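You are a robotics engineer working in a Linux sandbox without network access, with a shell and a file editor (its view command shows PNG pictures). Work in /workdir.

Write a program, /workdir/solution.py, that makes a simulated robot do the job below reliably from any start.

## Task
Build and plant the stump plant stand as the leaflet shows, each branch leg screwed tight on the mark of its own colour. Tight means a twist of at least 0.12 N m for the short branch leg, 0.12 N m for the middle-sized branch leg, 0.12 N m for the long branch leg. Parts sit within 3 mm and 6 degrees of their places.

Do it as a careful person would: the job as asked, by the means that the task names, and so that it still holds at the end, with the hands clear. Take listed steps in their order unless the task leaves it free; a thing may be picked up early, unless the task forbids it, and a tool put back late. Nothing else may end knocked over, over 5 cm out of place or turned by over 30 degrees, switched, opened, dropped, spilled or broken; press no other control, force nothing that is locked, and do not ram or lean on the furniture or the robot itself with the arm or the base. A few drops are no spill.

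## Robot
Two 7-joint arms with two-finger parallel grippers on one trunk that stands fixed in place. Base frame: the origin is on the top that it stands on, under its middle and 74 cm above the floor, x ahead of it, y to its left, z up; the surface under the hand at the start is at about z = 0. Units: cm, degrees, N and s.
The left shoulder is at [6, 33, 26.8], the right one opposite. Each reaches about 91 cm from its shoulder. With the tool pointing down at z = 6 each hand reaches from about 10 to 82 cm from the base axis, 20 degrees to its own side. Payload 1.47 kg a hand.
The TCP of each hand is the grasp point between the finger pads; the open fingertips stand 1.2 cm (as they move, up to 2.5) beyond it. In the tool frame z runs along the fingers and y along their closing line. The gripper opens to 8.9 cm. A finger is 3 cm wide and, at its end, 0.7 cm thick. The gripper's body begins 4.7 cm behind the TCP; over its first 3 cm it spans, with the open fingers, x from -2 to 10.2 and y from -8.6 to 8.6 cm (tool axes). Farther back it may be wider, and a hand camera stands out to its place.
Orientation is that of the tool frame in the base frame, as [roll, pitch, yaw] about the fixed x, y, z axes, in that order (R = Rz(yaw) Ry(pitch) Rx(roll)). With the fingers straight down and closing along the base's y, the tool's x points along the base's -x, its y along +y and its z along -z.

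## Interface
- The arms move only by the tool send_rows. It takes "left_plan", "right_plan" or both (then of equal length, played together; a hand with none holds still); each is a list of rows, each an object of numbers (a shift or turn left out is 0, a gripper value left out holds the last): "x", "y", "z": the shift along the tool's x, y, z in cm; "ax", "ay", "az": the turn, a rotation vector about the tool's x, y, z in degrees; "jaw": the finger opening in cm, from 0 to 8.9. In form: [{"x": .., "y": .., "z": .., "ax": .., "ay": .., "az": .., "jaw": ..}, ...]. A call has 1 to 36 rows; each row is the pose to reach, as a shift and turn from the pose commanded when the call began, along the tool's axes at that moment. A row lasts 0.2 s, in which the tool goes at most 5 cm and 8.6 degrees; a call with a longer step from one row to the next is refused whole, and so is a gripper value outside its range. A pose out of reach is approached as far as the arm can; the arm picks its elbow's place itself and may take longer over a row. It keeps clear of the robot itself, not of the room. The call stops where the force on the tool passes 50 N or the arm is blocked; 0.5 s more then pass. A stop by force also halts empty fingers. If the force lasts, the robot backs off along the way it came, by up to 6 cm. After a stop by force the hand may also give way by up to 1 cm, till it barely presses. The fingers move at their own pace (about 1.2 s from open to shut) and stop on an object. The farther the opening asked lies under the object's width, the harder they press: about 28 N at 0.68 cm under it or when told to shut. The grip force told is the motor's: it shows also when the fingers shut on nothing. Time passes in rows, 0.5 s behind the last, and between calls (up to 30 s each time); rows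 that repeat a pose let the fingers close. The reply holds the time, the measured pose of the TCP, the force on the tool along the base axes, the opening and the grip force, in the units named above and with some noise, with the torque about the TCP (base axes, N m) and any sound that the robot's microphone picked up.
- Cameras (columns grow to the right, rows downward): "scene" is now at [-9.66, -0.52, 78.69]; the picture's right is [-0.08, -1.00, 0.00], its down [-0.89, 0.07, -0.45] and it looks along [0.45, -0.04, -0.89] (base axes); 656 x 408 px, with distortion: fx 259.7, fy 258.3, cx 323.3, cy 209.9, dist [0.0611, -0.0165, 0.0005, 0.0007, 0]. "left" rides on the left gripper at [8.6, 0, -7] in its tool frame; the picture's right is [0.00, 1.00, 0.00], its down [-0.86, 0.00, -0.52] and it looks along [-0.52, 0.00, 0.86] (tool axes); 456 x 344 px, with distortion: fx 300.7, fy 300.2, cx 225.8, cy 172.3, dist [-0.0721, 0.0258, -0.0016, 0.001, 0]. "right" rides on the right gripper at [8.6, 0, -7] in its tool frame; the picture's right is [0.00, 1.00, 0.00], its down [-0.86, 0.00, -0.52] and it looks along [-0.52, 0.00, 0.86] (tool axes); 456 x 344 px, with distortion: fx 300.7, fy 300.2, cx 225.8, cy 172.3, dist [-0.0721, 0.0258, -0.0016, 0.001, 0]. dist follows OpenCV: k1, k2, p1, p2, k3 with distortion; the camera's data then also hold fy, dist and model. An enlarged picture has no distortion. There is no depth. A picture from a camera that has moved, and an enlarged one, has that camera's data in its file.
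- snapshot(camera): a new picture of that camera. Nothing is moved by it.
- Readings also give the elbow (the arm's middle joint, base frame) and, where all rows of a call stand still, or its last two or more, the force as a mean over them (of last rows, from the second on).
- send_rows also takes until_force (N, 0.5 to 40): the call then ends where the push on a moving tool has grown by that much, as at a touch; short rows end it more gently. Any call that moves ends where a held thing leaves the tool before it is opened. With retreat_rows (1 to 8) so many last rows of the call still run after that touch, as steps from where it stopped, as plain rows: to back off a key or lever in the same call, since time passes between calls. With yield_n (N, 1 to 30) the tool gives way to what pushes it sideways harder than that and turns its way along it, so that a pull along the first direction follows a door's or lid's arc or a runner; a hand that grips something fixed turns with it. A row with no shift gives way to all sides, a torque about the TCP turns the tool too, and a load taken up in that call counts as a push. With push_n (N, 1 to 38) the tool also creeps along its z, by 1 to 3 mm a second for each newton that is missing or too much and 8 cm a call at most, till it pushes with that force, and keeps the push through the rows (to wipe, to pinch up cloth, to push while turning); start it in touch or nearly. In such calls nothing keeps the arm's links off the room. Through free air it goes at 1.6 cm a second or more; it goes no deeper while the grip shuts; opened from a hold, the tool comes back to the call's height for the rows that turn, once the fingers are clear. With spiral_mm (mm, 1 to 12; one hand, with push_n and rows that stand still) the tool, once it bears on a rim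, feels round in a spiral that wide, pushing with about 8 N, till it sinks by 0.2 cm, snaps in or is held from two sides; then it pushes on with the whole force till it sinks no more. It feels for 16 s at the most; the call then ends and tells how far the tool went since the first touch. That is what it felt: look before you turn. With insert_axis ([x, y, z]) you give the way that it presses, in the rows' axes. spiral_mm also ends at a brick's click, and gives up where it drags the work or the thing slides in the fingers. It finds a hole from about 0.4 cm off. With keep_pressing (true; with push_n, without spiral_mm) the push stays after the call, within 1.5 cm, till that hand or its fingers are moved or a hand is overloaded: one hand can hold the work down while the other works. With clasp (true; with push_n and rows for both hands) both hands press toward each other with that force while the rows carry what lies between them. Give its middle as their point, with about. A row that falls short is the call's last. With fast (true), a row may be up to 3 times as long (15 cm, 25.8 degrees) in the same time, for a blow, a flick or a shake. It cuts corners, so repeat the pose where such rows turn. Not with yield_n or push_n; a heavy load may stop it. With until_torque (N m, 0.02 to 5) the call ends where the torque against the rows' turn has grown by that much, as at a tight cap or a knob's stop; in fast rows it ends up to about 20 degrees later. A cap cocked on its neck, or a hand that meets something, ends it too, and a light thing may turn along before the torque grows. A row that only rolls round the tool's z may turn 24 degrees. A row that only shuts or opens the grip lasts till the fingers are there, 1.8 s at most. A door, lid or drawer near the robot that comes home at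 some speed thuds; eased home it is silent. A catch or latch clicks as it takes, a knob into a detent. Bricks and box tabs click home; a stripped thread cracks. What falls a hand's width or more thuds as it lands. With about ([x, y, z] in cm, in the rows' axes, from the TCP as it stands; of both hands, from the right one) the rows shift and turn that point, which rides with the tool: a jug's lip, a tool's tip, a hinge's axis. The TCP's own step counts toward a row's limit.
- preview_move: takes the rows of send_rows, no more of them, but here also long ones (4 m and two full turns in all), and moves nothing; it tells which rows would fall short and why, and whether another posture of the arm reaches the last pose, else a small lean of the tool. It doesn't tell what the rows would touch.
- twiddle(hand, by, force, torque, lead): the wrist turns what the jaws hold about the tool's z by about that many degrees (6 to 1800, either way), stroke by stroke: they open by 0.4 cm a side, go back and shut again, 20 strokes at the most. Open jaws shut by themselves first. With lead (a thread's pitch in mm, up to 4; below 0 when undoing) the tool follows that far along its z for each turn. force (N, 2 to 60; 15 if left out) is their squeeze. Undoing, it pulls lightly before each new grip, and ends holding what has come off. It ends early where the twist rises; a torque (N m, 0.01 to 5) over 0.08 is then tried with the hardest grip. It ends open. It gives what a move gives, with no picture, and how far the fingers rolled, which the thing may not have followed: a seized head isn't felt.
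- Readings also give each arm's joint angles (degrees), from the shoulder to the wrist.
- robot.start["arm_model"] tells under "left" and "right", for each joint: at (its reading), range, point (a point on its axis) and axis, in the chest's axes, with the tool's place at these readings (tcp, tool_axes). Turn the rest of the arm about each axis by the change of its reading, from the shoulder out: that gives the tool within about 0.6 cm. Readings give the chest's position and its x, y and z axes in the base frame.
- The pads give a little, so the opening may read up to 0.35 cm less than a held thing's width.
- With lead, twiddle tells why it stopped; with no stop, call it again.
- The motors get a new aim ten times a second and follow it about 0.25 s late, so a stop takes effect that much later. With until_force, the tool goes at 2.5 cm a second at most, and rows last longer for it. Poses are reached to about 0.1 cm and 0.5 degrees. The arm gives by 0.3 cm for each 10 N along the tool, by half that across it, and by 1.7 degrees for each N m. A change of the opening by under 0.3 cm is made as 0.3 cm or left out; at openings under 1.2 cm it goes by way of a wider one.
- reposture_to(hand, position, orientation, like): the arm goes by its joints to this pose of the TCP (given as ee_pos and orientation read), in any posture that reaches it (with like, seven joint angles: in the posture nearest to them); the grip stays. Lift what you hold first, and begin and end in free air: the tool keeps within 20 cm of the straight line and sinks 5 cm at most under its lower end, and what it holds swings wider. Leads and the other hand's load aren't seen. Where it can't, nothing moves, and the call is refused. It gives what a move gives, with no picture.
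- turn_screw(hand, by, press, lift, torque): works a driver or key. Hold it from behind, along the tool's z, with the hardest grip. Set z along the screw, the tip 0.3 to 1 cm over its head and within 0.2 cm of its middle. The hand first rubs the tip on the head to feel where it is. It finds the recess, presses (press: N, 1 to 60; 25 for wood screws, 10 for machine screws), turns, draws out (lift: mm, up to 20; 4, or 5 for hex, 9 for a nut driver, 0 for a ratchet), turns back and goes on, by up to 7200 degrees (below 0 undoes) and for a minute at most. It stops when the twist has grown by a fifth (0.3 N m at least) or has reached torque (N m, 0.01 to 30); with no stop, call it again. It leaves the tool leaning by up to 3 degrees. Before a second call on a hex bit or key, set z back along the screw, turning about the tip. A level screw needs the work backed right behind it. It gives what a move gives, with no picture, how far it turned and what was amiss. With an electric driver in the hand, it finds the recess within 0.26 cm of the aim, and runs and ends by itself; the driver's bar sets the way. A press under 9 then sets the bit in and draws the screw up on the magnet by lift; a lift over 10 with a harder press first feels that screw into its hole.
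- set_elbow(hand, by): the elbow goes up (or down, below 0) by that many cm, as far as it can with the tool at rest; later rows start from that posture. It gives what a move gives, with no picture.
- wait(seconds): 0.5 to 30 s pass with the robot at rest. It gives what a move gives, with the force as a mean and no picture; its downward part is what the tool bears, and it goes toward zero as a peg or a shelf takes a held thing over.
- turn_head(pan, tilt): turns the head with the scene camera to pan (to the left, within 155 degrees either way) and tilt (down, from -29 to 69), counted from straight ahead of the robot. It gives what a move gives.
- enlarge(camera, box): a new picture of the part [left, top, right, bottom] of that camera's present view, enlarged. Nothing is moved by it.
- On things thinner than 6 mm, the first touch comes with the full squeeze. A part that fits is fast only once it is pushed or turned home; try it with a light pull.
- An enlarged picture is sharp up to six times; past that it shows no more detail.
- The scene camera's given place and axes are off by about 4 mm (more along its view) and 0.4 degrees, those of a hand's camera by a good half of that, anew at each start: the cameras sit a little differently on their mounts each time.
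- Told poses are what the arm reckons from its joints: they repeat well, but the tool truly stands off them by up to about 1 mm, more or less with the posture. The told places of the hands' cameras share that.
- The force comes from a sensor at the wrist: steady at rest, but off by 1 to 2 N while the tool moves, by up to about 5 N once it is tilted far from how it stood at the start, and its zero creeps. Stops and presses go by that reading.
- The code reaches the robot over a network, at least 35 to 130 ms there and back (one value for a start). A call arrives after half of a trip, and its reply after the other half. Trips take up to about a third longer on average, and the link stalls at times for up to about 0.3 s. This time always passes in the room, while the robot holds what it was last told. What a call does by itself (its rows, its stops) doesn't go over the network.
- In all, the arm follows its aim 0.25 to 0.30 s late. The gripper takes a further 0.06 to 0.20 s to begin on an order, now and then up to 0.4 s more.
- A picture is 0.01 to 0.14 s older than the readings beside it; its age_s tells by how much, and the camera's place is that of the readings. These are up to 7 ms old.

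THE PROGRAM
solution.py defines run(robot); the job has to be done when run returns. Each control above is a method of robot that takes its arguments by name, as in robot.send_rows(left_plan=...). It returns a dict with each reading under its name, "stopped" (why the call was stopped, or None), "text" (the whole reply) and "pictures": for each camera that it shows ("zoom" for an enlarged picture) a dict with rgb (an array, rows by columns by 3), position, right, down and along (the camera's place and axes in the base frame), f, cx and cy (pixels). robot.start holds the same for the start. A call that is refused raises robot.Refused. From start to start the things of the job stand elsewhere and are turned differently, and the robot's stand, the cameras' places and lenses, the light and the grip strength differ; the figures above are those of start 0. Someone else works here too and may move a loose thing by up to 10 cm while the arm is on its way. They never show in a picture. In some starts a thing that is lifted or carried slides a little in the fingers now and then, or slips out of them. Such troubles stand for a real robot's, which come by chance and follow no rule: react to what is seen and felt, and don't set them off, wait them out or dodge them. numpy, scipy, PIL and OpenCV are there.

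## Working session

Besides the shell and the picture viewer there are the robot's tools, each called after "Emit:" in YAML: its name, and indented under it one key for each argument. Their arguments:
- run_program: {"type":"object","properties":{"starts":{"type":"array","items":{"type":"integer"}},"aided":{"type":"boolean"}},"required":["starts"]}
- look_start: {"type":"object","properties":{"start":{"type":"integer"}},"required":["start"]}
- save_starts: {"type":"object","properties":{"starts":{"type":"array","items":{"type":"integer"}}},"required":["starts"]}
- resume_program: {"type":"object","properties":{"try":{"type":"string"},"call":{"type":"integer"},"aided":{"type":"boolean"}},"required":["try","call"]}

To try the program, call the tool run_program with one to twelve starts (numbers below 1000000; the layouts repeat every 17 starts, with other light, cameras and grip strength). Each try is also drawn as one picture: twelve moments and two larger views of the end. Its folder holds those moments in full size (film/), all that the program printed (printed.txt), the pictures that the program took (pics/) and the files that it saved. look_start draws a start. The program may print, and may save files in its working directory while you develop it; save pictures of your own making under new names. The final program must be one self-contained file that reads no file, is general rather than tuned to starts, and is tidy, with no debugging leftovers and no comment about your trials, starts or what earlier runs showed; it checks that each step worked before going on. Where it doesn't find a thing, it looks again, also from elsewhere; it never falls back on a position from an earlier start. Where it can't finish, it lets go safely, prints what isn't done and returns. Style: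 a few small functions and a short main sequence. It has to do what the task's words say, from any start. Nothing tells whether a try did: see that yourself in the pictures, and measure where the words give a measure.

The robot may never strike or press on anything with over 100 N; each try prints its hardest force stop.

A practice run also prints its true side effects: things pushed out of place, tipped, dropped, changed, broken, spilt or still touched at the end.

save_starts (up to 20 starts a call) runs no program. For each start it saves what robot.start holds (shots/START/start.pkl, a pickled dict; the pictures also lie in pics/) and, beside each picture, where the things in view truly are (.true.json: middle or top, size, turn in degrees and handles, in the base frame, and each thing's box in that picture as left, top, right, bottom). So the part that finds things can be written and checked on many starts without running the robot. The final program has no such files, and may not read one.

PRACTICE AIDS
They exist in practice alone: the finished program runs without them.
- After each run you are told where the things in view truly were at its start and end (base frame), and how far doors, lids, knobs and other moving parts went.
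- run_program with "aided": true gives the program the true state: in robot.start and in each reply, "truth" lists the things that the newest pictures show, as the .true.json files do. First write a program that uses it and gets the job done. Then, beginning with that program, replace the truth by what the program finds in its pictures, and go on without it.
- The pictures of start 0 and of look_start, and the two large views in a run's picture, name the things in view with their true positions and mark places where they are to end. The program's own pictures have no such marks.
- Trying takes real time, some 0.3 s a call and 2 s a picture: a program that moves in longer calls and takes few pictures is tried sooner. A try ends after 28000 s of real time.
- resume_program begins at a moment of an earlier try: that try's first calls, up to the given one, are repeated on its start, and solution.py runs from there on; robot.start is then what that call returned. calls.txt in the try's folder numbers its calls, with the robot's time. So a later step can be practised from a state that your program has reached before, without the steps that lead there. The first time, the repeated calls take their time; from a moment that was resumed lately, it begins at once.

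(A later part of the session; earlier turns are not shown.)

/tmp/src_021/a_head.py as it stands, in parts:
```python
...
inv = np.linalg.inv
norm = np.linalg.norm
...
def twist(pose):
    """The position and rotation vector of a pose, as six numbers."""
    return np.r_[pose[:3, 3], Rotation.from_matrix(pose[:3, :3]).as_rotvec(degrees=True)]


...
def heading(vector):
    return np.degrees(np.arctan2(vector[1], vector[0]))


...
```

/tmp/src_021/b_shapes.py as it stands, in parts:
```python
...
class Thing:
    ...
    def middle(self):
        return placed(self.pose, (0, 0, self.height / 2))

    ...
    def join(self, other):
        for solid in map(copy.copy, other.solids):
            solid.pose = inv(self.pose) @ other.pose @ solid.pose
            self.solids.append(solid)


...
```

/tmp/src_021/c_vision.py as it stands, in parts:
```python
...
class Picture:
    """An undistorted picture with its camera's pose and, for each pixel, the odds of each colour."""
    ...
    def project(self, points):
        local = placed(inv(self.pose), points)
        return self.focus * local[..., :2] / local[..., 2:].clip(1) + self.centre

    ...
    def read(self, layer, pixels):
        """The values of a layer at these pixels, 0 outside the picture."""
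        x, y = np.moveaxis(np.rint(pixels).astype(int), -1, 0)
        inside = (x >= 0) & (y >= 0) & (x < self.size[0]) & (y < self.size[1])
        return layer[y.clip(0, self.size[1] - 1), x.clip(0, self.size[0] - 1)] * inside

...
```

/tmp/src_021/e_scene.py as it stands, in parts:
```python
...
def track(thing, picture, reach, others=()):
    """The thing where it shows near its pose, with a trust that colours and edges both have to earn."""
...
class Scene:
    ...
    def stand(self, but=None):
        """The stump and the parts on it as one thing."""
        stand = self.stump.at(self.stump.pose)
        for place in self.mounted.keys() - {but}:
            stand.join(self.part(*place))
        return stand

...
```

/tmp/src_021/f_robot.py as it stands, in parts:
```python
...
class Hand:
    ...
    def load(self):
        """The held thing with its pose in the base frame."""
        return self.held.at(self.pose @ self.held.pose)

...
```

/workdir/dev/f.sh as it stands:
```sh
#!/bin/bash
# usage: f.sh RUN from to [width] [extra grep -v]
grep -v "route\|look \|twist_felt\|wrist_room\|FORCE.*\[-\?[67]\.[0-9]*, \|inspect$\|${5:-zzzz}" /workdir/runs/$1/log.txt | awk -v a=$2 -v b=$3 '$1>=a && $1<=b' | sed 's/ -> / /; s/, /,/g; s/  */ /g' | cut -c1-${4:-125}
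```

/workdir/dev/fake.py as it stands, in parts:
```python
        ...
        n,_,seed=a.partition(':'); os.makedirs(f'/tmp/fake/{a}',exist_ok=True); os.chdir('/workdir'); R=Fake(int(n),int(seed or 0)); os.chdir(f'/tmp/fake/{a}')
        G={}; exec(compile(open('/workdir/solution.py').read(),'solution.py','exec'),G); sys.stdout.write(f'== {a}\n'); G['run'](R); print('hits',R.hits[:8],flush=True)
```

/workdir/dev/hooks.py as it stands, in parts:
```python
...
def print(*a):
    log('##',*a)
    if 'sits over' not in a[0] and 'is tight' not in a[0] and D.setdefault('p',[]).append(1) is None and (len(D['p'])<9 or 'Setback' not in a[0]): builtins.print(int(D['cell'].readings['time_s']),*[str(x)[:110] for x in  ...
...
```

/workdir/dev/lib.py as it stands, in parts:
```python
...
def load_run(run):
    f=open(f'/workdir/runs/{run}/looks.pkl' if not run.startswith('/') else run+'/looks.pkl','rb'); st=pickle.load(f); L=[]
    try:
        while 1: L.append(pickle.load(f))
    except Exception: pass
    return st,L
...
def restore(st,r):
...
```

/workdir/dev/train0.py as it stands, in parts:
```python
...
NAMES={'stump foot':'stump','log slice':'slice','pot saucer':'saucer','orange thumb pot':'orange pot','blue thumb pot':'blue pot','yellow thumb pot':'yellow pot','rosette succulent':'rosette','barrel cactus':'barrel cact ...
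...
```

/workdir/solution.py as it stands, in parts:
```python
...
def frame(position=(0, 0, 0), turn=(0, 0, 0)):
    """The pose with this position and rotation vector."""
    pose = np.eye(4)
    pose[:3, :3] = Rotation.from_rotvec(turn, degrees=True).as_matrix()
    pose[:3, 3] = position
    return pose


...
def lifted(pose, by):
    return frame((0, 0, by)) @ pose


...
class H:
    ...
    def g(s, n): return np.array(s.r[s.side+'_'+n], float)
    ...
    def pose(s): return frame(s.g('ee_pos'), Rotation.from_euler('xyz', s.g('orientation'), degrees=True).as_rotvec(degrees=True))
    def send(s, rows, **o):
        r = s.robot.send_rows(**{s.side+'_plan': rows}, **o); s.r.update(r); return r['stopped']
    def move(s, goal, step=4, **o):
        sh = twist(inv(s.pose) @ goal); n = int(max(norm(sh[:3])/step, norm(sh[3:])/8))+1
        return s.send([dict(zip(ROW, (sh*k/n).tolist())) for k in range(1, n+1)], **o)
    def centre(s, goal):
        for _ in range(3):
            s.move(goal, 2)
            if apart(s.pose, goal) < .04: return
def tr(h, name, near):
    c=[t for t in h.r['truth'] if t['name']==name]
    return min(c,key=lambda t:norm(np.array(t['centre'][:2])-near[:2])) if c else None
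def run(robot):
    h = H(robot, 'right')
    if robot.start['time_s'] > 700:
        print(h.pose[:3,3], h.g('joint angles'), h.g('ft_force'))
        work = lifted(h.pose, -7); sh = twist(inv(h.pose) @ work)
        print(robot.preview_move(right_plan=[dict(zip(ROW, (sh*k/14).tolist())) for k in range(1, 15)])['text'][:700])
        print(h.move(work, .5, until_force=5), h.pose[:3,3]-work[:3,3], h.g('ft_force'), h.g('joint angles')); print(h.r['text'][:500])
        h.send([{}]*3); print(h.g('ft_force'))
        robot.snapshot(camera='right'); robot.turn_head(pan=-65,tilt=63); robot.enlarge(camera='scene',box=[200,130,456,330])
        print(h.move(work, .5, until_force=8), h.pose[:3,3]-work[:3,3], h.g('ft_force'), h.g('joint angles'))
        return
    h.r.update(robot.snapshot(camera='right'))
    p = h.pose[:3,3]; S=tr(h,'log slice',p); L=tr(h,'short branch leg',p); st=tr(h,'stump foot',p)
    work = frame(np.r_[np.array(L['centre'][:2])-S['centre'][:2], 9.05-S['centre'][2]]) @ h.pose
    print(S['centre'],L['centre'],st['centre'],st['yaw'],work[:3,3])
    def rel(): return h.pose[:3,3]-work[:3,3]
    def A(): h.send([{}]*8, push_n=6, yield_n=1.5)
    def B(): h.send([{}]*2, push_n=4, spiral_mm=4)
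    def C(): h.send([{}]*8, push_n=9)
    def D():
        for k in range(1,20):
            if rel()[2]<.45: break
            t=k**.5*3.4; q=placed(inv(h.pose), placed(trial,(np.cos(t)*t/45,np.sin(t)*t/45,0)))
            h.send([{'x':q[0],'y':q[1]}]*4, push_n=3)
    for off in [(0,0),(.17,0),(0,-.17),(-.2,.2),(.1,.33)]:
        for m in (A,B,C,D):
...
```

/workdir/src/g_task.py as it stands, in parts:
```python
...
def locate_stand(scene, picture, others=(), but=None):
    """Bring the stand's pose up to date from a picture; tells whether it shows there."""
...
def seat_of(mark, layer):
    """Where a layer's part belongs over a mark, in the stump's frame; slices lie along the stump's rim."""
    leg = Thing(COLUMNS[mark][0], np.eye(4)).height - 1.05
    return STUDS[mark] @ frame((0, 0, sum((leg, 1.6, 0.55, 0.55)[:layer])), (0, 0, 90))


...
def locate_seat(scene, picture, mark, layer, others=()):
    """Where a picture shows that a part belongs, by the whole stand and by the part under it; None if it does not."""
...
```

Emit:
resume_program:
  try: "021_start18"
  call: 374
  aided: true

```text
start 18: the program ran to its end; ended at 897 s after 228 calls; force stops 0; side effects: ps slice2 is still touched; picture: runs/022_start18/film.png
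truly, at the start (base frame, cm): stump foot middle [35.4, -17.3, 2.9], turned -22.0 degrees; log slice middle [27.9, 2.8, 1.0], turned -10.0 degrees; pot saucer middle [46.7, -1.2, 0.8], turned 66.0 degrees; orange thumb pot middle [56.5, -31.3, 2.1], turned -128.0 degrees; rosette succulent middle [54.5, -24.0, 2.9], turned 57.0 degrees; log slice middle [8.3, -19.6, 1.0], turned 111.0 degrees; pot saucer middle [65.0, -23.4, 0.8], turned 174.0 degrees; blue thumb pot middle [53.8, -52.3, 2.1], turned -86.0 degrees; barrel cactus middle [48.1, -32.5, 3.2], turned 165.0 degrees; log slice middle [15.8, 13.1, 1.0], turned 69.0 degrees; pot saucer middle [76.5, -31.9, 0.8], turned -138.0 degrees; yellow thumb pot middle [66.4, -38.2, 2.1], turned -78.0 degrees; column cactus middle [57.8, -15.3, 4.0], turned -28.0 degrees; short branch leg middle [40.3, 3.6, 2.3], turned -143.0 degrees; middle-sized branch leg middle [37.7, 16.0, 1.1], turned -152.0 degrees; long branch leg middle [31.0, 14.2, 5.9], turned -45.0 degrees
truly, at the end (base frame, cm): stump foot middle [35.1, -17.1, 2.9], turned -23.0 degrees; log slice middle [27.9, 2.8, 1.0], turned -10.0 degrees; pot saucer middle [46.7, -1.2, 0.8], turned 66.0 degrees; rosette succulent middle [54.5, -24.0, 2.9], turned 57.0 degrees; log slice middle [8.3, -19.6, 1.0], turned 111.0 degrees; pot saucer middle [65.0, -23.4, 0.8], turned 174.0 degrees; log slice middle [33.2, -21.6, 10.5], turned -22.0 degrees; pot saucer middle [76.5, -31.9, 0.8], turned -138.0 degrees; column cactus middle [57.8, -15.3, 4.0], turned -28.0 degrees; short branch leg middle [33.2, -21.7, 7.1], turned 22.0 degrees; middle-sized branch leg middle [40.1, -16.4, 8.4], turned -42.0 degrees; long branch leg middle [32.1, -13.1, 9.7], turned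 -132.0 degrees; peg strip middle [35.2, 9.9, 1.1], turned -45.0 degrees; plant stand leaflet middle [61.4, 5.6, 13.3], turned -45.0 degrees
 t8 turn [ 0.1  0.6 -0. ] 
  slice in hand [-0.14  0.1  -1.58] 0 stump [35.3, -17.2, 2.9] -22.0
(0.17, 0) A [0.09 0.03 0.96] [-0.8 -0.7  0.5] -> [-0.01 -0.13  0.12] [-0.2  0.1  0. ] t2 turn [ 0.2  0.2 -0. ] 
(0.17, 0) B [ 0.09 -0.03  0.99] [ 0.  -0.1 -0.2] -> [ 0.   -0.15  0.01] [-0.7  0.   1.5] t4 turn [-0.  -0.1  0. ] hand): it sank and bears again, or is held from two sides; the commanded pos
(0.17, 0) C [ 0.09 -0.08  0.84] [-0.8 -0.3  0.2] -> [ 0.05 -0.06  0.01] [-5.8 -3.8  7.8] t2 turn [-0.1  0.1 -0. ] 
(0.17, 0) D [0.19 0.03 1.04] [-0.2  0.   0.1] -> [-0.14  0.1   0.44] [ -1.4 -11.1   2.4] t12 turn [-0.7 -0.3  0.4] 
  slice in hand [-0.17  0.09 -1.49] 0 stump [35.1, -17.0, 2.9] -23.0
(0, -0.17) A [ 0.06 -0.19  1.11] [-0.2  0.1  0.9] -> [ 0.08 -0.17  1.1 ] [-0.1 -1.5  5.1] t2 turn [-0.  -0.1 -0.3] 
(0, -0.17) B [ 0.04 -0.19  1.1 ] [0.1 0.3 1. ] -> [-0.24  0.06  0.  ] [0.  0.1 1.5] t5 turn [ 0.  -0.3  0.1] hand): it sank and bears again, or is held from two sides; the commanded pos
(0, -0.17) C [ 0.   -0.14  1.1 ] [-0.1  0.4  0.9] -> [ 0.03 -0.13  1.1 ] [-0.6  0.7  6.5] t2 turn [ 0.1 -0.3  0. ] 
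(0, -0.17) D [-0.03 -0.17  1.11] [0.  0.1 1.3] -> [-0.23 -0.39  1.1 ] [-0.5  0.   3.5] t26 turn [-0.4 -0.2 -0.1] 
  slice in hand [-0.1   0.07 -1.57] 1 stump [35.2, -17.1, 2.9] -22.0
(-0.2, 0.2) A [-0.17  0.2   1.05] [ 0.9 -1.4  1.5] -> [-0.15  0.02  0.78] [ 1.5 -3.   4.5] t2 turn [-0.1  0.   0. ] 
(-0.2, 0.2) B [-0.2   0.23  1.05] [ 0.1 -0.7  0.7] -> [-0.13 -0.    0.  ] [-0.5  0.4  1.7] t5 turn [0.  0.5 0.2] hand): it sank and bears again, or is held from two sides; the commanded pos
(-0.2, 0.2) C [-0.15  0.19  1.03] [ 0.  -1.2  0.6] -> [-0.13  0.04  0.45] [ 1.6 -4.7  0.4] t2 turn [-0.3 -0.2 -0.2] 
(-0.2, 0.2) D [-0.19  0.2   0.98] [-0.6 -0.9  0.4] -> [-0.22  0.05  0.44] [ 2.8 -1.7 -0.5] t8 turn [-0.2  0.2  0.2] 
  slice in hand [-0.06  0.03 -1.58] 1 stump [35.1, -17.1, 2.9] -23.0
(0.1, 0.33) A [0.08 0.34 1.11] [-0.4  0.3  1.3] -> [0.12 0.35 1.1 ] [-0.8  0.5  4.6] t2 turn [-0.3 -0.   0.2] 
(0.1, 0.33) B [0.15 0.39 1.1 ] [0.2 0.4 1.2] -> [-0.19  0.04  0.  ] [-0.2 -0.3  1.4] t7 turn [-0.6 -0.5 -0.1] hand): it sank and bears again, or is held from two sides; the commanded pos
(0.1, 0.33) C [0.05 0.29 1.09] [0.3 0.1 0.8] -> [0.15 0.33 1.09] [-0.7 -1.8  7.3] t2 turn [-0.1 -0.2  0.3] 
(0.1, 0.33) D [0.11 0.3  1.1 ] [-0.4 -0.2  1.4] -> [-0.16  0.16  0.82] [-2.1 -2.7  3.5] t26 turn [-0.1  0.1 -0.2] 
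  slice in hand [-0.14  0.02 -1.61] 1 stump [35.1, -17.1, 2.9] -23.0
```

Emit:
resume_program:
  try: "021_start28"
  call: 524
  aided: true

```text
start 28: the program ran to its end; ended at 804 s after 7 calls; force stops 0; side effects: none; picture: runs/023_start28/film.png
truly, at the start (base frame, cm): stump foot middle [22.4, -18.3, 2.9], turned -84.0 degrees; log slice middle [13.9, -0.9, 1.0], turned 36.0 degrees; pot saucer middle [39.8, -21.7, 0.8], turned -146.0 degrees; orange thumb pot middle [19.2, -34.6, 2.1], turned -117.0 degrees; rosette succulent middle [43.2, -46.8, 2.9], turned 9.0 degrees; log slice middle [22.8, 11.4, 1.0], turned 65.0 degrees; barrel cactus middle [34.3, -49.3, 3.2], turned 48.0 degrees; log slice middle [33.1, 1.1, 1.0], turned -95.0 degrees; yellow thumb pot middle [26.9, -44.1, 2.1], turned -1.0 degrees; column cactus middle [36.1, -34.1, 4.0], turned 54.0 degrees; short branch leg middle [44.3, -8.5, 1.1], turned 171.0 degrees; middle-sized branch leg middle [38.5, -28.9, 1.1], turned 65.0 degrees; long branch leg middle [42.5, 11.4, 5.9], turned -95.0 degrees; plant stand leaflet middle [58.0, -19.5, 13.3], turned -90.0 degrees; peg strip middle [42.0, 5.4, 1.1], turned -95.0 degrees
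truly, at the end (base frame, cm): stump foot middle [22.3, -18.2, 2.9], turned -85.0 degrees; log slice middle [17.3, -18.7, 9.0], turned -86.0 degrees; pot saucer middle [17.7, -19.2, 10.7], turned 169.0 degrees; orange thumb pot middle [24.0, -14.3, 9.8], turned -34.0 degrees; log slice middle [32.2, -31.6, 1.0], turned 7.0 degrees; pot saucer middle [24.4, -13.8, 7.4], turned -76.0 degrees; blue thumb pot middle [9.9, -42.2, 2.1], turned -167.0 degrees; log slice middle [24.3, -13.9, 6.0], turned -23.0 degrees; pot saucer middle [26.3, -21.8, 6.3], turned -131.0 degrees; column cactus middle [36.6, -34.7, 4.0], turned 51.0 degrees; short branch leg middle [17.3, -18.6, 7.1], turned 114.0 degrees; middle-sized branch leg middle [16.8, -18.0, 12.1], turned 36.0 degrees; long branch leg middle [25.5, -4.9, 1.1], turned -34.0 degrees
[  9.8  -42.08  11.91] [-61.7 -39.   -1.7 169.1  -2.5  82.9  -1.7] [ 0.5 -0.2  0.5]
right hand would fall short: row 5, 6, 7, 8, 9, 10, 11, 12, 13, 14 (row 5: the arm would meet the robot's body; short by 0.6 cm and 0.0 degrees; no clear posture reaches the last pose from here; it does with the tool turned by [6.0, -11.0, -8.0] degrees about the base axes)
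None [-0.05  0.04  5.12] [ 0.2 -0.2  0.9] [-61.6 -35.9  -1.9 170.9  -2.7  77.9  -1.5]
time_s: 800.1
left_ee_pos: [23.28, 22.87, 114.94]
left_orientation: [33.0, -2.8, 64.1]
left_ft_force: [-0.9, 0.1, 0.2]
left_ft_torque: [0.03, 0.13, 0.01]
left_grip_width: 6.17
left_grip_force: 0.1
left_joint angles: [43.6, -4.2, -11.4, 33.0, -6.1, 4.2, 88.7]
left_elbow: [8.9, 31.72, 56.42]
right_ee_pos: [9.75, -42.04, 10.03]
right_orientation: [-179.9, 33.0, -59.9]
right_ft_force: [0.2, -0.2, 0.9]
right_ft_torque: [-0.05, 0.0, -0.01]
right_grip_width: 6.29
right_grip_force: 0.1
right_joint angle
[0.2 0.  0.8]
None [-0.04  0.03  5.12] [ 0.2 -0.2  0.8] [-61.6 -35.9  -1.9 170.9  -2.7  78.   -1.5]
```

```bash
cd /workdir && grep -A3 "mount \w* blue 0\|mount \w* blue 2" runs/021_start18/log.txt | grep "mount\|look"; python3 - <<'E'
s=open('/workdir/solution.py').read()
s=s[:s.index('def run(robot):')]+'''def run(robot):
    side=min(('left','right'),key=lambda s:robot.start[s+'_ee_pos'][2]); h = H(robot, side)
    h.r.update(robot.snapshot(camera=side)); p = h.pose[:3,3]; st=tr(h,'stump foot',p)
    if robot.start['time_s'] < 600:
        name='long branch leg'; a=np.radians(st['yaw']+150); goal=np.array([st['centre'][0]+5*np.cos(a),st['centre'][1]+5*np.sin(a),9.7])
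    else:
        name='pot saucer'; goal=np.array(tr(h,'log slice',p)['centre'])+(0,0,1.4)
    S=tr(h,name,p); work = frame(goal-S['centre']) @ h.pose; print(name,np.array(S['centre'])-p,st['centre'],st['yaw'])
    def rel(): return h.pose[:3,3]-work[:3,3]
    for off in [(0,0),(.2,0),(0,-.2),(-.22,.22),(.1,.33),(-.3,-.15),(0,0),(.9,0)]:
        trial=frame((*off,0))@work
        h.move(lifted(trial,1.6),1); h.centre(lifted(trial,1.2))
        h.move(lifted(trial,-1.2),.12,until_force=2.5); a=rel(); t0=h.r['time_s']
        h.send([{}]*2, push_n=3, spiral_mm=4); text=h.r['stopped'] or ''
        print(off,a,'->',rel(),'t%.0f'%(h.r['time_s']-t0),text[21:].split('; the comm')[0][:120])
        h.move(lifted(h.pose,1.6-rel()[2]),.3,until_force=12)
        h.r.update(robot.snapshot(camera=side)); S=tr(h,name,p); st=tr(h,'stump foot',p); sl=tr(h,'log slice',p); print('   ',(np.array(S['centre'])-h.pose[:3,3]).round(1),S['tilt'],st['centre'][:2],st['yaw'],sl and sl['yaw'],round(rel()[2],1))
'''
open('/workdir/solution.py','w').write(s)
E
```

```text
 485.6 mount right blue 0
 488.0  look 42 right call 291
 842.8 mount right blue 2
 847.0  look 73 right call 542
```

```bash
cd /workdir && grep " 488.0 s\| 847.0 s" runs/021_start18/calls.txt;  grep -A3 "mount \w* red 2" runs/021_start17/log.txt | grep "mount\|look"; grep -c . runs/021_start17/calls.txt; t=$(grep -A3 "mount \w* red 2" runs/021_start17/log.txt | grep look | head -1| awk '{print $1}'); grep " $t s" runs/021_start17/calls.txt
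```

```text
290 488.0 s reposture_to
540 847.0 s reposture_to
 661.7 mount right red 2
 663.7  look 54 right call 436
642
434 663.7 s reposture_to
435 663.7 s enlarge
```

Emit:
resume_program:
  try: "021_start18"
  call: 290
  aided: true

```text
start 18: the program ran to its end; ended at 630 s after 60 calls; force stops 0; side effects: ps leg2 is still touched; picture: runs/024_start18/film.png
truly, at the start (base frame, cm): stump foot middle [35.4, -17.3, 2.9], turned -22.0 degrees; log slice middle [27.9, 2.8, 1.0], turned -10.0 degrees; pot saucer middle [46.7, -1.2, 0.8], turned 66.0 degrees; orange thumb pot middle [56.5, -31.3, 2.1], turned -128.0 degrees; rosette succulent middle [54.5, -24.0, 2.9], turned 57.0 degrees; log slice middle [8.3, -19.6, 1.0], turned 111.0 degrees; pot saucer middle [65.0, -23.4, 0.8], turned 174.0 degrees; blue thumb pot middle [53.8, -52.3, 2.1], turned -86.0 degrees; barrel cactus middle [48.1, -32.5, 3.2], turned 165.0 degrees; log slice middle [15.8, 13.1, 1.0], turned 69.0 degrees; pot saucer middle [76.5, -31.9, 0.8], turned -138.0 degrees; yellow thumb pot middle [66.4, -38.2, 2.1], turned -78.0 degrees; column cactus middle [57.8, -15.3, 4.0], turned -28.0 degrees; short branch leg middle [40.3, 3.6, 2.3], turned -143.0 degrees; middle-sized branch leg middle [37.7, 16.0, 1.1], turned -152.0 degrees; long branch leg middle [31.0, 14.2, 5.9], turned -45.0 degrees
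truly, at the end (base frame, cm): stump foot middle [34.9, -16.9, 2.9], turned -21.0 degrees; log slice middle [27.9, 2.8, 1.0], turned -10.0 degrees; pot saucer middle [46.7, -1.2, 0.8], turned 66.0 degrees; rosette succulent middle [54.5, -24.0, 2.9], turned 57.0 degrees; log slice middle [8.3, -19.6, 1.0], turned 111.0 degrees; pot saucer middle [65.0, -23.4, 0.8], turned 174.0 degrees; barrel cactus middle [48.1, -32.5, 3.2], turned 165.0 degrees; log slice middle [15.8, 13.1, 1.0], turned 69.0 degrees; pot saucer middle [76.5, -31.9, 0.8], turned -138.0 degrees; column cactus middle [57.8, -15.3, 4.0], turned -28.0 degrees; short branch leg middle [33.2, -21.5, 7.1], turned 24.0 degrees; middle-sized branch leg middle [39.9, -16.1, 8.4], turned -40.0 degrees; long branch leg middle [33.4, -13.3, 11.2], turned -128.0 degrees; peg strip middle [35.2, 9.9, 1.1], turned -45.0 degrees; plant stand leaflet middle [61.4, 5.6, 13.3], turned -45.0 degrees
long branch leg [-0.03 -0.13 -2.78] [35.4, -17.3, 2.9] -22.0
(0, 0) [-0.01  0.03  0.42] -> [-0.01  0.02  0.42] t5 ht hand): it sank and bears again, or is held from two sides
    [-0.1 -0.  -2.8] 0 [35.3, -17.3] -21.0 -10.0 1.6
(0.2, 0) [0.2  0.01 0.82] -> [-0.19 -0.05  0.41] t8 ht hand): it sank and bears again, or is held from two sides
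    [-0.1 -0.1 -2.8] 0 [35.2, -17.3] -20.0 -10.0 1.6
(0, -0.2) [ 0.03 -0.2   0.79] -> [-0.28 -0.06  0.41] t8 ht hand): it sank and bears again, or is held from two sides
    [-0.1 -0.1 -2.8] 0 [35.0, -17.2] -20.0 -10.0 0.4
(-0.22, 0.22) [-0.21  0.17  0.84] -> [-0.51  0.04  0.41] t8 ht hand): it sank and bears again, or is held from two sides
    [-0.1 -0.1 -2.9] 1 [34.8, -17.0] -20.0 -10.0 0.5
(0.1, 0.33) [0.04 0.35 0.83] -> [-0.44  0.45  0.41] t11 ht hand): it sank and bears again, or is held from two sides
    [-0.  -0.1 -2.8] 0 [34.9, -16.8] -21.0 -10.0 1.6
(-0.3, -0.15) [-0.31 -0.19  0.82] -> [-0.48  0.37  0.44] t17 
    [-0.1 -0.  -2.8] 1 [34.7, -16.8] -20.0 -10.0 0.5
(0, 0) [ 0.02 -0.    0.83] -> [-0.    0.08  0.83] t17 
    [-0.  -0.  -2.9] 1 [34.9, -16.9] -21.0 -10.0 1.5
(0.9, 0) [ 0.89 -0.    0.05] -> [1.21 0.02 0.05] t17 
    [-0.1 -0.  -2.8] 1 [34.9, -16.9] -21.0 -10.0 1.5
```

Emit:
resume_program:
  try: "021_start17"
  call: 435
  aided: true

```text
start 17: the program ran to its end; ended at 818 s after 62 calls; force stops 0; side effects: ps saucer1 is still touched; picture: runs/025_start17/film.png
truly, at the start (base frame, cm): stump foot middle [30.9, -17.6, 2.9], turned 38.0 degrees; log slice middle [13.6, 9.3, 1.0], turned 37.0 degrees; pot saucer middle [42.2, -27.9, 0.8], turned -34.0 degrees; orange thumb pot middle [65.6, -31.0, 2.1], turned 32.0 degrees; log slice middle [6.8, -10.2, 1.0], turned 103.0 degrees; pot saucer middle [50.2, -36.5, 0.8], turned -17.0 degrees; blue thumb pot middle [53.6, -28.2, 2.1], turned -59.0 degrees; barrel cactus middle [41.9, -44.9, 3.2], turned -132.0 degrees; log slice middle [21.5, -2.3, 1.0], turned 143.0 degrees; pot saucer middle [69.4, -16.0, 0.8], turned -72.0 degrees; yellow thumb pot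 middle [61.6, -39.6, 2.1], turned 119.0 degrees; column cactus middle [50.7, -46.3, 4.0], turned 58.0 degrees; short branch leg middle [24.6, 2.6, 1.1], turned -139.0 degrees; middle-sized branch leg middle [21.8, 14.7, 1.1], turned -20.0 degrees; long branch leg middle [25.7, 9.7, 5.9], turned -39.0 degrees; plant stand leaflet middle [52.5, 6.3, 13.3], turned -43.0 degrees
truly, at the end (base frame, cm): stump foot middle [30.8, -17.6, 2.9], turned 36.0 degrees; log slice middle [33.7, -21.6, 9.0], turned 0.0 degrees; pot saucer middle [42.2, -27.9, 0.8], turned -34.0 degrees; orange thumb pot middle [65.6, -31.0, 2.1], turned 32.0 degrees; rosette succulent middle [28.8, -39.9, 2.9], turned -162.0 degrees; log slice middle [32.8, -13.0, 11.6], turned 157.0 degrees; pot saucer middle [34.9, -21.2, 12.0], turned -23.0 degrees; blue thumb pot middle [53.6, -28.2, 2.1], turned -59.0 degrees; barrel cactus middle [41.9, -44.9, 3.2], turned -132.0 degrees; log slice middle [25.8, -18.3, 6.0], turned 98.0 degrees; pot saucer middle [69.4, -16.0, 0.8], turned -72.0 degrees; yellow thumb pot middle [61.6, -39.6, 2.1], turned 119.0 degrees; column cactus middle [50.7, -46.3, 4.0], turned 58.0 degrees; long branch leg middle [15.8, -31.7, 1.1], turned 46.0 degrees; peg strip middle [30.4, 5.9, 1.1], turned -38.0 degrees; plant stand leaflet middle [52.5, 6.3, 13.3], turned -43.0 degrees
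pot saucer [-0.08 -0.07 -1.99] [30.9, -17.5, 2.9] 38.0
(0, 0) [ 0.04  0.01 -0.02] -> [ 0.02 -0.12 -0.03] t5 ht hand): it sank and bears again, or is held from two sides
    [-0.1 -0.1 -2. ] 0 [30.9, -17.5] 38.0 30.0 1.6
(0.2, 0) [ 0.14 -0.02  0.13] -> [ 0.06 -0.1  -0.01] t14 ht hand): it sank and bears again, or is held from two sides
    [-0.1 -0.  -2. ] 0 [30.9, -17.5] 38.0 25.0 1.6
(0, -0.2) [ 0.05 -0.14  0.15] -> [-0.2  -0.01 -0.02] t6 ht hand): it sank and bears again, or is held from two sides
    [-0.1 -0.1 -1.9] 1 [30.9, -17.5] 38.0 22.0 1.6
(-0.22, 0.22) [-0.17  0.22  0.2 ] -> [-0.2  -0.14 -0.01] t8 ht hand): it sank and bears again, or is held from two sides
    [-0.1 -0.1 -2. ] 1 [30.9, -17.5] 38.0 19.0 1.6
(0.1, 0.33) [0.07 0.33 0.37] -> [-0.12 -0.08 -0.02] t17 
    [-0.2 -0.1 -1.9] 1 [30.8, -17.5] 37.0 12.0 1.5
(-0.3, -0.15) [-0.26 -0.08 -0.  ] -> [-0.3  -0.25 -0.02] t17 
    [-0.1 -0.1 -1.9] 0 [30.8, -17.6] 36.0 2.0 1.5
(0, 0) [0.02 0.   0.36] -> [-0.08 -0.22 -0.01] t8 ht hand): it sank and bears again, or is held from two sides
    [-0.1 -0.1 -1.9] 1 [30.8, -17.6] 36.0 1.0 1.6
(0.9, 0) [0.91 0.07 0.36] -> [0.85 0.16 0.36] t17 
    [-0.1 -0.  -1.9] 0 [30.8, -17.6] 36.0 0.0 1.5
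```

```bash
cd /workdir && cat > /tmp/t15.py <<'E'
exec(open('/workdir/dev/lib.py').read())
for d in sorted(glob.glob('/workdir/runs/%s_*'%sys.argv[1])):
    st,L=load_run(d.split('/')[-1]); out=[]
    for mark,col in COLUMNS.items():
        ys={}
        for r in L:
            if (mark,1) not in r['mounted']: continue
            T=r['readings'].get('truth') or []; g=(r['stump']@seat_of(mark,1))[:3,3]
            c=[t for t in T if t['name']=='log slice' and norm(np.array(t['centre'][:2])-g[:2])<1 and t['centre'][2]>g[2]]
            S=[t for t in T if t['name']=='stump foot']
            top=max(l for m,l in r['mounted'] if m==mark)
            if c and S: ys[top]=(c[0]['yaw']-S[0]['yaw']-MARKS[mark]-90+90)%180-90
        out.append(' '.join('%d'%ys[k] if k in ys else '?' for k in range(1,5)))
    print(d.split('start')[-1],' | '.join(out),end=' || ')
E
python3 /tmp/t15.py 021; cat > /tmp/t16.py <<'E'
exec(open('/workdir/dev/lib.py').read())
st,L=load_run('021_start28'); c,P,d=restore(st,L[63]); h=c.hands[1]
def own(h,j,w):
    balls=h.arm.balls(np.array([j]),w); balls[:,:HAND_BALLS,3]+=.8
    A,B=balls[0,HAND_BALLS-6:],balls[0,:FIXED_BALLS+5]; g=norm(A[:,None,:3]-B[:,:3],axis=2)-A[:,None,3]-B[:,3]; i,k=np.unravel_index(g.argmin(),g.shape); return g.min().round(2),i+HAND_BALLS-6,k
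print(own(h,[-61.6,-35.9,-1.9,170.9,-2.7,77.9,-1.5],6.2),own(h,[-61.7,-39,-1.7,169.1,-2.5,82.9,-1.7],6.2),HAND_BALLS,len(BODY_BALLS), h.arm.low,h.arm.high)
E
python3 /tmp/t16.py; grep -B6 -A1 "STOP" runs/021_start30/log.txt | sed 's/  */ /g; s/\.0,/,/g; s/, /,/g' | cut -c1-140
```

```text
17 -1 -1 -1 -1 | 0 0 0 0 | 0 0 0 0 || 18 -1 -1 -1 -1 | 1 0 0 0 | 0 1 1 1 || 19 0 0 0 0 | 0 0 0 0 | -1 -1 -1 -1 || 22 0 0 0 0 | -1 -1 -1 -1 | -1 -1 -1 -1 || 25 0 0 0 0 | 4 4 4 4 | 1 1 1 1 || 27 -2 -2 -2 -1 | 0 -1 -1 -1 | 0 0 0 0 || 28 -1 -1 -1 -1 | -1 0 0 0 | 0 0 0 0 || 29 -1 0 0 0 | 0 0 0 0 | 1 1 1 1 || 30 0 0 0 0 | 0 0 0 0 | 0 0 0 0 || 31 -11 -11 -11 -11 | 0 1 1 1 | 0 0 0 0 || 32 -1 -1 -1 -1 | -1 -1 -1 -1 | 0 0 0 0 || 33 3 3 3 3 | -4 -4 -4 -4 | -2 -2 -2 -2 || (np.float64(1.59), np.int64(55), np.int64(3)) (np.float64(1.54), np.int64(55), np.int64(3)) 28 11 [-171. -112. -171.   31. -171.  -91. -171.] [171. 114. 171. 177. 171. 174. 171.]
 770.5 peer -> missing ['orange pot']
 770.5 route left 2 vias [139,-35,-0,138,-0,77,-71.0]
 770.5 REFUSED reposture_to it found no way there; nothing moved
 772.6 swing left True 1 [53,15,1,68,-0,71,-67.0] [52,15,2,68,-1,71,-67.0]
 772.6 REFUSED reposture_to it found no way there; nothing moved
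 774.5 swing left True 0 [67,11,1,65,-1,66,-67.0] [65,11,3,65,-1,66,-67.0]
 775.4 STOP call 514 reposture_to stopped (left hand): the arm was blocked (arm near the other arm); the commanded pose is now the measured 
 775.4 ## Setback: stopped (left hand): the arm was blocked (arm near the other arm); the commanded pose is now the measured one.
--
1768.6 look 235 left call 1098
1768.6 peer -> missing ['orange pot']
1768.6 route left 1 vias [171,-62,17,149,15,92,-0.0]
1772.5 look 236 left call 1101
1772.5 peer -> missing ['orange pot']
1772.5 route left 1 vias [30,-3,0,31,0,5,-3.0]
1777.4 STOP call 1104 reposture_to stopped (left hand): the arm was blocked (arm near the robot's body); the commanded pose is now the measu
1777.4 ## Setback: stopped (left hand): the arm was blocked (arm near the robot's body); the commanded pose is now the measured one.
--
1986.8 route left 0 vias [92,-13,-0,120,-0,73,92.0]
1994.9 look 277 left call 1236
1994.9 peer -> missing ['orange pot']
1994.9 route left 2 vias [171,-62,17,149,15,92,-0.0]
1994.9 REFUSED reposture_to it found no way there; nothing moved
1999.8 swing left True 1 [94,-13,-2,103,-0,64,93.0] [92,-13,0,103,0,64,92.0]
2000.7 STOP call 1239 reposture_to stopped (left hand): the arm was blocked (arm near the other arm); the commanded pose is now the measured
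2000.7 ## Setback: stopped (left hand): the arm was blocked (arm near the other arm); the commanded pose is now the measured one.
```

```bash
cd /workdir && t=$(grep "mount \w* red 1" runs/021_start31/log.txt | head -1 | awk '{print $1}'); dev/f.sh 021_start31 $(echo "$t-20" | bc) $(echo "$t+25" | bc) 150; grep "seat red 1\|seat red 2" runs/021_start31/log.txt; cat > /tmp/t17.py <<'E'
exec(open('/workdir/dev/lib.py').read())
st,L=load_run('021_start31'); ims=[]
for r in L:
    if ('red',1) not in r['mounted']: continue
    T=r['readings'].get('truth') or []; g=(r['stump']@seat_of('red',1))[:3,3]
    c=[t for t in T if t['name']=='log slice' and norm(np.array(t['centre'][:2])-g[:2])<1]
    S=[t for t in T if t['name']=='stump foot']
    if c and S: print(r['k'],r['by'],c[0]['centre'],c[0]['yaw'],S[0]['yaw'],round(heading(r['stump'][:,0])),end=' | ')
E
python3 /tmp/t17.py; cat runs/021_start31/printed.txt | head
```

```text
 577.9  seat red 1 True trust 0.65 [-0.01, 0.05, -0.79] err [0.02, 0.11, 0.05] lean 0/0 dyaw 1.0
 716.6  seat red 2 True trust 0.81 [-0.09, 0.01, -0.0] err [-0.05, 0.02, 0.05] lean 0/0
40 mount [36.3, -25.4, 9.0] -126.0 56.0 56 | 41 pick_up [36.3, -25.4, 9.0] -126.0 56.0 56 | 42 close_on [36.3, -25.4, 9.0] -126.0 56.0 56 | 43 mount [36.3, -25.4, 9.0] -126.0 56.0 56 | 44 mount [36.4, -25.3, 9.0] -126.0 56.0 56 | 45 pick_up [36.4, -25.3, 9.0] -126.0 56.0 56 | 46 close_on [36.4, -25.3, 9.0] -126.0 56.0 56 | 47 mount [36.4, -25.3, 9.0] -126.0 56.0 56 | 48 mount [36.4, -25.3, 9.0] -126.0 56.0 56 | 49 pick_up [36.4, -25.3, 9.0] -126.0 56.0 56 | 50 close_on [36.4, -25.3, 9.0] -126.0 56.0 56 | 51 mount [36.4, -25.3, 9.0] -126.0 56.0 56 | 52 mount [36.4, -25.4, 9.0] -136.0 55.0 56 | 53 mount [36.4, -25.4, 9.0] -136.0 55.0 55 | 54 pick_up [36.4, -25.4, 9.0] -136.0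 55.0 55 | 55 close_on [36.4, -25.4, 9.0] -136.0 55.0 55 | 56 mount [36.4, -25.4, 9.0] -136.0 55.0 55 | 57 mount [36.4, -25.4, 9.0] -136.0 55.0 55 | 58 pick_up [36.4, -25.4, 9.0] -136.0 55.0 55 | 59 pick_up [36.4, -25.4, 9.0] -136.0 55.0 55 | 60 close_on [36.4, -25.4, 9.0] -136.0 55.0 55 | 61 set_down [36.4, -25.4, 9.0] -136.0 55.0 55 | 62 pick_up [36.4, -25.4, 9.0] -136.0 55.0 55 | 63 close_on [36.4, -25.4, 9.0] -136.0 55.0 55 | 64 mount [36.4, -25.4, 9.0] -136.0 55.0 55 | 65 mount [36.4, -25.4, 9.0] -136.0 55.0 55 | 66 pick_up [36.4, -25.4, 9.0] -136.0 55.0 55 | 67 close_on [36.4, -25.4, 9.0] -136.0 55.0 55 | 68 mount [36.4, -25.4, 9.0] -136.0 55.0 55 | 69 mount [36.4, -25.4, 9.0] -136.0 55.0 55 | 70 pick_up [36.4, -25.4, 9.0] -136.0 55.0 55 | 71 close_on [36.4, -25.4, 9.0] -136.0 55.0 55 | 72 mount [36.4, -25.4, 9.0] -136.0 55.0 55 | 73 mount [36.4, -25.4, 9.0] -136.0 55.0 55 | 74 pick_up [36.4, -25.4, 9.0] -136.0 55.0 55 | 75 close_on [36.4, -25.4, 9.0] -136.0 55.0 55 | 76 mount [36.4, -25.4, 9.0] -136.0 55.0 55 | 77 mount [36.4, -25.4, 9.0] -136.0 55.0 55 | 78 pick_up [36.4, -25.4, 9.0] -136.0 55.0 55 | 79 close_on [36.4, -25.4, 9.0] -136.0 55.0 55 | 80 mount [36.4, -25.4, 9.0] -136.0 55.0 55 | 81 mount [36.4, -25.4, 9.0] -136.0 55.0 55 | 82 peer [36.4, -25.4, 9.0] -136.0 55.0 55 | 83 pick_up [36.4, -25.4, 9.0] -136.0 55.0 55 | 84 close_on [36.4, -25.4, 9.0] -136.0 55.0 55 | 85 mount [36.4, -25.4, 9.0] -136.0 55.0 55 | 86 mount [36.4, -25.4, 9.0] -136.0 55.0 54 | 87 peer [36.4, -25.4, 9.0] -136.0 55.0 54 | 88 pick_up [36.4, -25.4, 9.0] -136.0 55.0 54 | 89 close_on [36.4, -25.4, 9.0] -136.0 55.0 54 | 90 mount [36.4, -25.4, 9.0] -136.0 55.0 54 | 91 mount [36.4, -25.4, 9.0] -136.0 55.0 54 | 92 confirm [36.4, -25.4, 9.0] -136.0 55.0 54 | 93 confirm [36.4, -25.4, 9.0] -136.0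 55.0 55 | 94 confirm [36.4, -25.4, 9.0] -136.0 55.0 54 | 700 Setback: the saucer did not find its seat.
1023 The stand is built and planted.
real 1695 cpu 122bash: bc: command not found
bash: bc: command not found
```

```bash
cd /workdir
cat > /tmp/t18.py <<'E'
exec(open('/workdir/dev/lib.py').read())
out=[]
for d in sorted(glob.glob('/workdir/runs/021_*'))[int(sys.argv[1])::2]:
    st,L=load_run(d.split('/')[-1]); prev=set()
    for r in L:
        new=set(r['mounted'])-prev; prev=set(r['mounted'])
        T=r['readings'].get('truth') or []; S=[t for t in T if t['name']=='stump foot']
        if r['by']=='mount' and len(new)==1: mark,top=new.pop()
        elif r['by']=='confirm':
            cam=Picture(dict(r['data'],rgb=np.zeros((4,4,3),np.uint8)))
            mark,top=min(r['mounted'],key=lambda a:norm(cam.project((r['stump']@r['mounted'][a][1])[:3,3]+(0,0,2))-cam.centre)); top=max(l for m,l in r['mounted'] if m==mark)
        else: continue
        if top<2 or not S: continue
        c,P,_=restore(st,r); s=c.scene; ok=locate_stand(s,P)
        for layer in (1,3):
            if layer>top: continue
            part=s.part(mark,layer); rest=[s.stand(but=(mark,layer)),*s.loose]
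            def truth(l):
                q=s.part(mark,l); c=[t for t in T if NAMES.get(t['name'])==q.kind and norm(np.array(t['centre'])-q.middle())<1.2]; return c[0] if c else None
            t,t1=truth(layer),truth(1)
            if not t or not t1: continue
            tyaw=(t1['yaw']-S[0]['yaw']-MARKS[mark]-90+90)%180-90; toff=np.array(t['centre'][:2])-t1['centre'][:2]
            a=track(part,P,.8,rest); f=fit(part,rest,[P],(.3,.3,0,0,0,6*(layer==1)),reach=.7); 
            goal=locate_seat(s,P,mark,layer,[part]) 
            if goal is None: goal=part.pose
            out.append(dict(run=d[-2:],k=r['k'],by=r['by'],mark=mark,top=top,layer=layer,tyaw=tyaw,toff=toff,ok=ok,ty=twist(inv(part.pose)@a.pose)[5],tt=a.trust,to=a.pose[:2,3]-goal[:2,3],fy=twist(inv(part.pose)@f.pose)[5],fs=f.share,fo=f.pose[:2,3]-goal[:2,3]))
pickle.dump(out,open('/tmp/o18_%s.pkl'%sys.argv[1],'wb'))
E
export OMP_NUM_THREADS=1; python3 /tmp/t18.py 0 & python3 /tmp/t18.py 1; wait; cat > /tmp/t19.py <<'E'
import pickle,numpy as np
from numpy.linalg import norm
O=pickle.load(open('/tmp/o18_0.pkl','rb'))+pickle.load(open('/tmp/o18_1.pkl','rb')); P=lambda x,q=(50,90,100):np.percentile(x,q).round(2)
for by in ('mount','confirm'):
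  for top in (2,3,4):
    S=[o for o in O if o['layer']==1 and o['top']==top and o['by']==by]
    if S: print('slice',by,top,len(S),'track',P([abs(o['ty']-o['tyaw']) for o in S]),'trust',P([o['tt'] for o in S],(0,50)),'fit',P([abs(o['fy']-o['tyaw']) for o in S]),'share',P([o['fs'] for o in S],(0,50)),[(round(o['ty']),round(o['fy'])) for o in S if abs(o['tyaw'])>6])
    S=[o for o in O if o['layer']==3 and o['top']==top and o['by']==by]
    if S: print('pot',by,top,len(S),'track',P([norm(o['to']-o['toff']) for o in S]),'trust',P([o['tt'] for o in S],(0,50)),'fit',P([norm(o['fo']-o['toff']) for o in S]),'share',P([o['fs'] for o in S],(0,50)),[(round(norm(o['toff']),2),round(norm(o['to']),2),round(norm(o['fo']),2)) for o in S if max(norm(o['toff']),norm(o['fo']))>.24])
print(sum(not o['ok'] for o in O))
E
python3 /tmp/t19.py | sed 's/np.float64//g'
```

```text
slice mount 2 36 track [2.77 5.85 7.25] trust [0.11 0.22] fit [0.59 2.38 4.22] share [0.68 0.89] [(-9, -8)]
slice mount 3 36 track [ 2.9  11.93 28.58] trust [0.08 0.22] fit [0.62 3.46 8.08] share [0.69 0.87] [(18, -10)]
pot mount 3 36 track [0.09 0.16 0.29] trust [0.57 0.8 ] fit [0.09 0.16 0.25] share [0.69 0.92] [((0.32), (0.25), (0.25))]
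slice mount 4 36 track [ 4.55 15.02 22.83] trust [0.09 0.19] fit [1.26 3.13 7.78] share [0.77 0.9 ] [(12, -6)]
pot mount 4 36 track [0.11 0.22 0.59] trust [0.1  0.36] fit [0.1  0.19 0.26] share [0.8  0.95] [((0.32), (0.21), (0.21)), ((0.14), (0.33), (0.34)), ((0.32), (0.42), (0.19)), ((0.2), (0.28), (0.29)), ((0.32), (0.5), (0.23)), ((0.32), (0.34), (0.34)), ((0.3), (0.23), (0.23)), ((0.32), (0.2), (0.2)), ((0.32), (0.2), (0.2))]
slice confirm 2 29 track [ 3.44  5.86 12.47] trust [0.15 0.25] fit [1.48 2.83 3.69] share [0.83 0.92] []
slice confirm 3 6 track [ 2.65  8.37 12.6 ] trust [0.2  0.23] fit [1.84 2.9  3.44] share [0.74 0.79] []
pot confirm 3 6 track [0.18 0.27 0.27] trust [0.71 0.75] fit [0.18 0.27 0.28] share [0.82 0.91] []
slice confirm 4 36 track [ 4.81 15.61 17.2 ] trust [0.09 0.25] fit [1.58 2.88 4.46] share [0.73 0.94] [(5, -8)]
pot confirm 4 36 track [0.1  0.19 0.46] trust [0.13 0.39] fit [0.1  0.14 0.2 ] share [0.86 0.95] [((0.32), (0.2), (0.17)), ((0.32), (0.19), (0.18)), ((0.32), (0.26), (0.25)), ((0.32), (0.2), (0.2)), ((0.3), (0.28), (0.27)), ((0.32), (0.22), (0.23)), ((0.32), (0.22), (0.21))]
0
```

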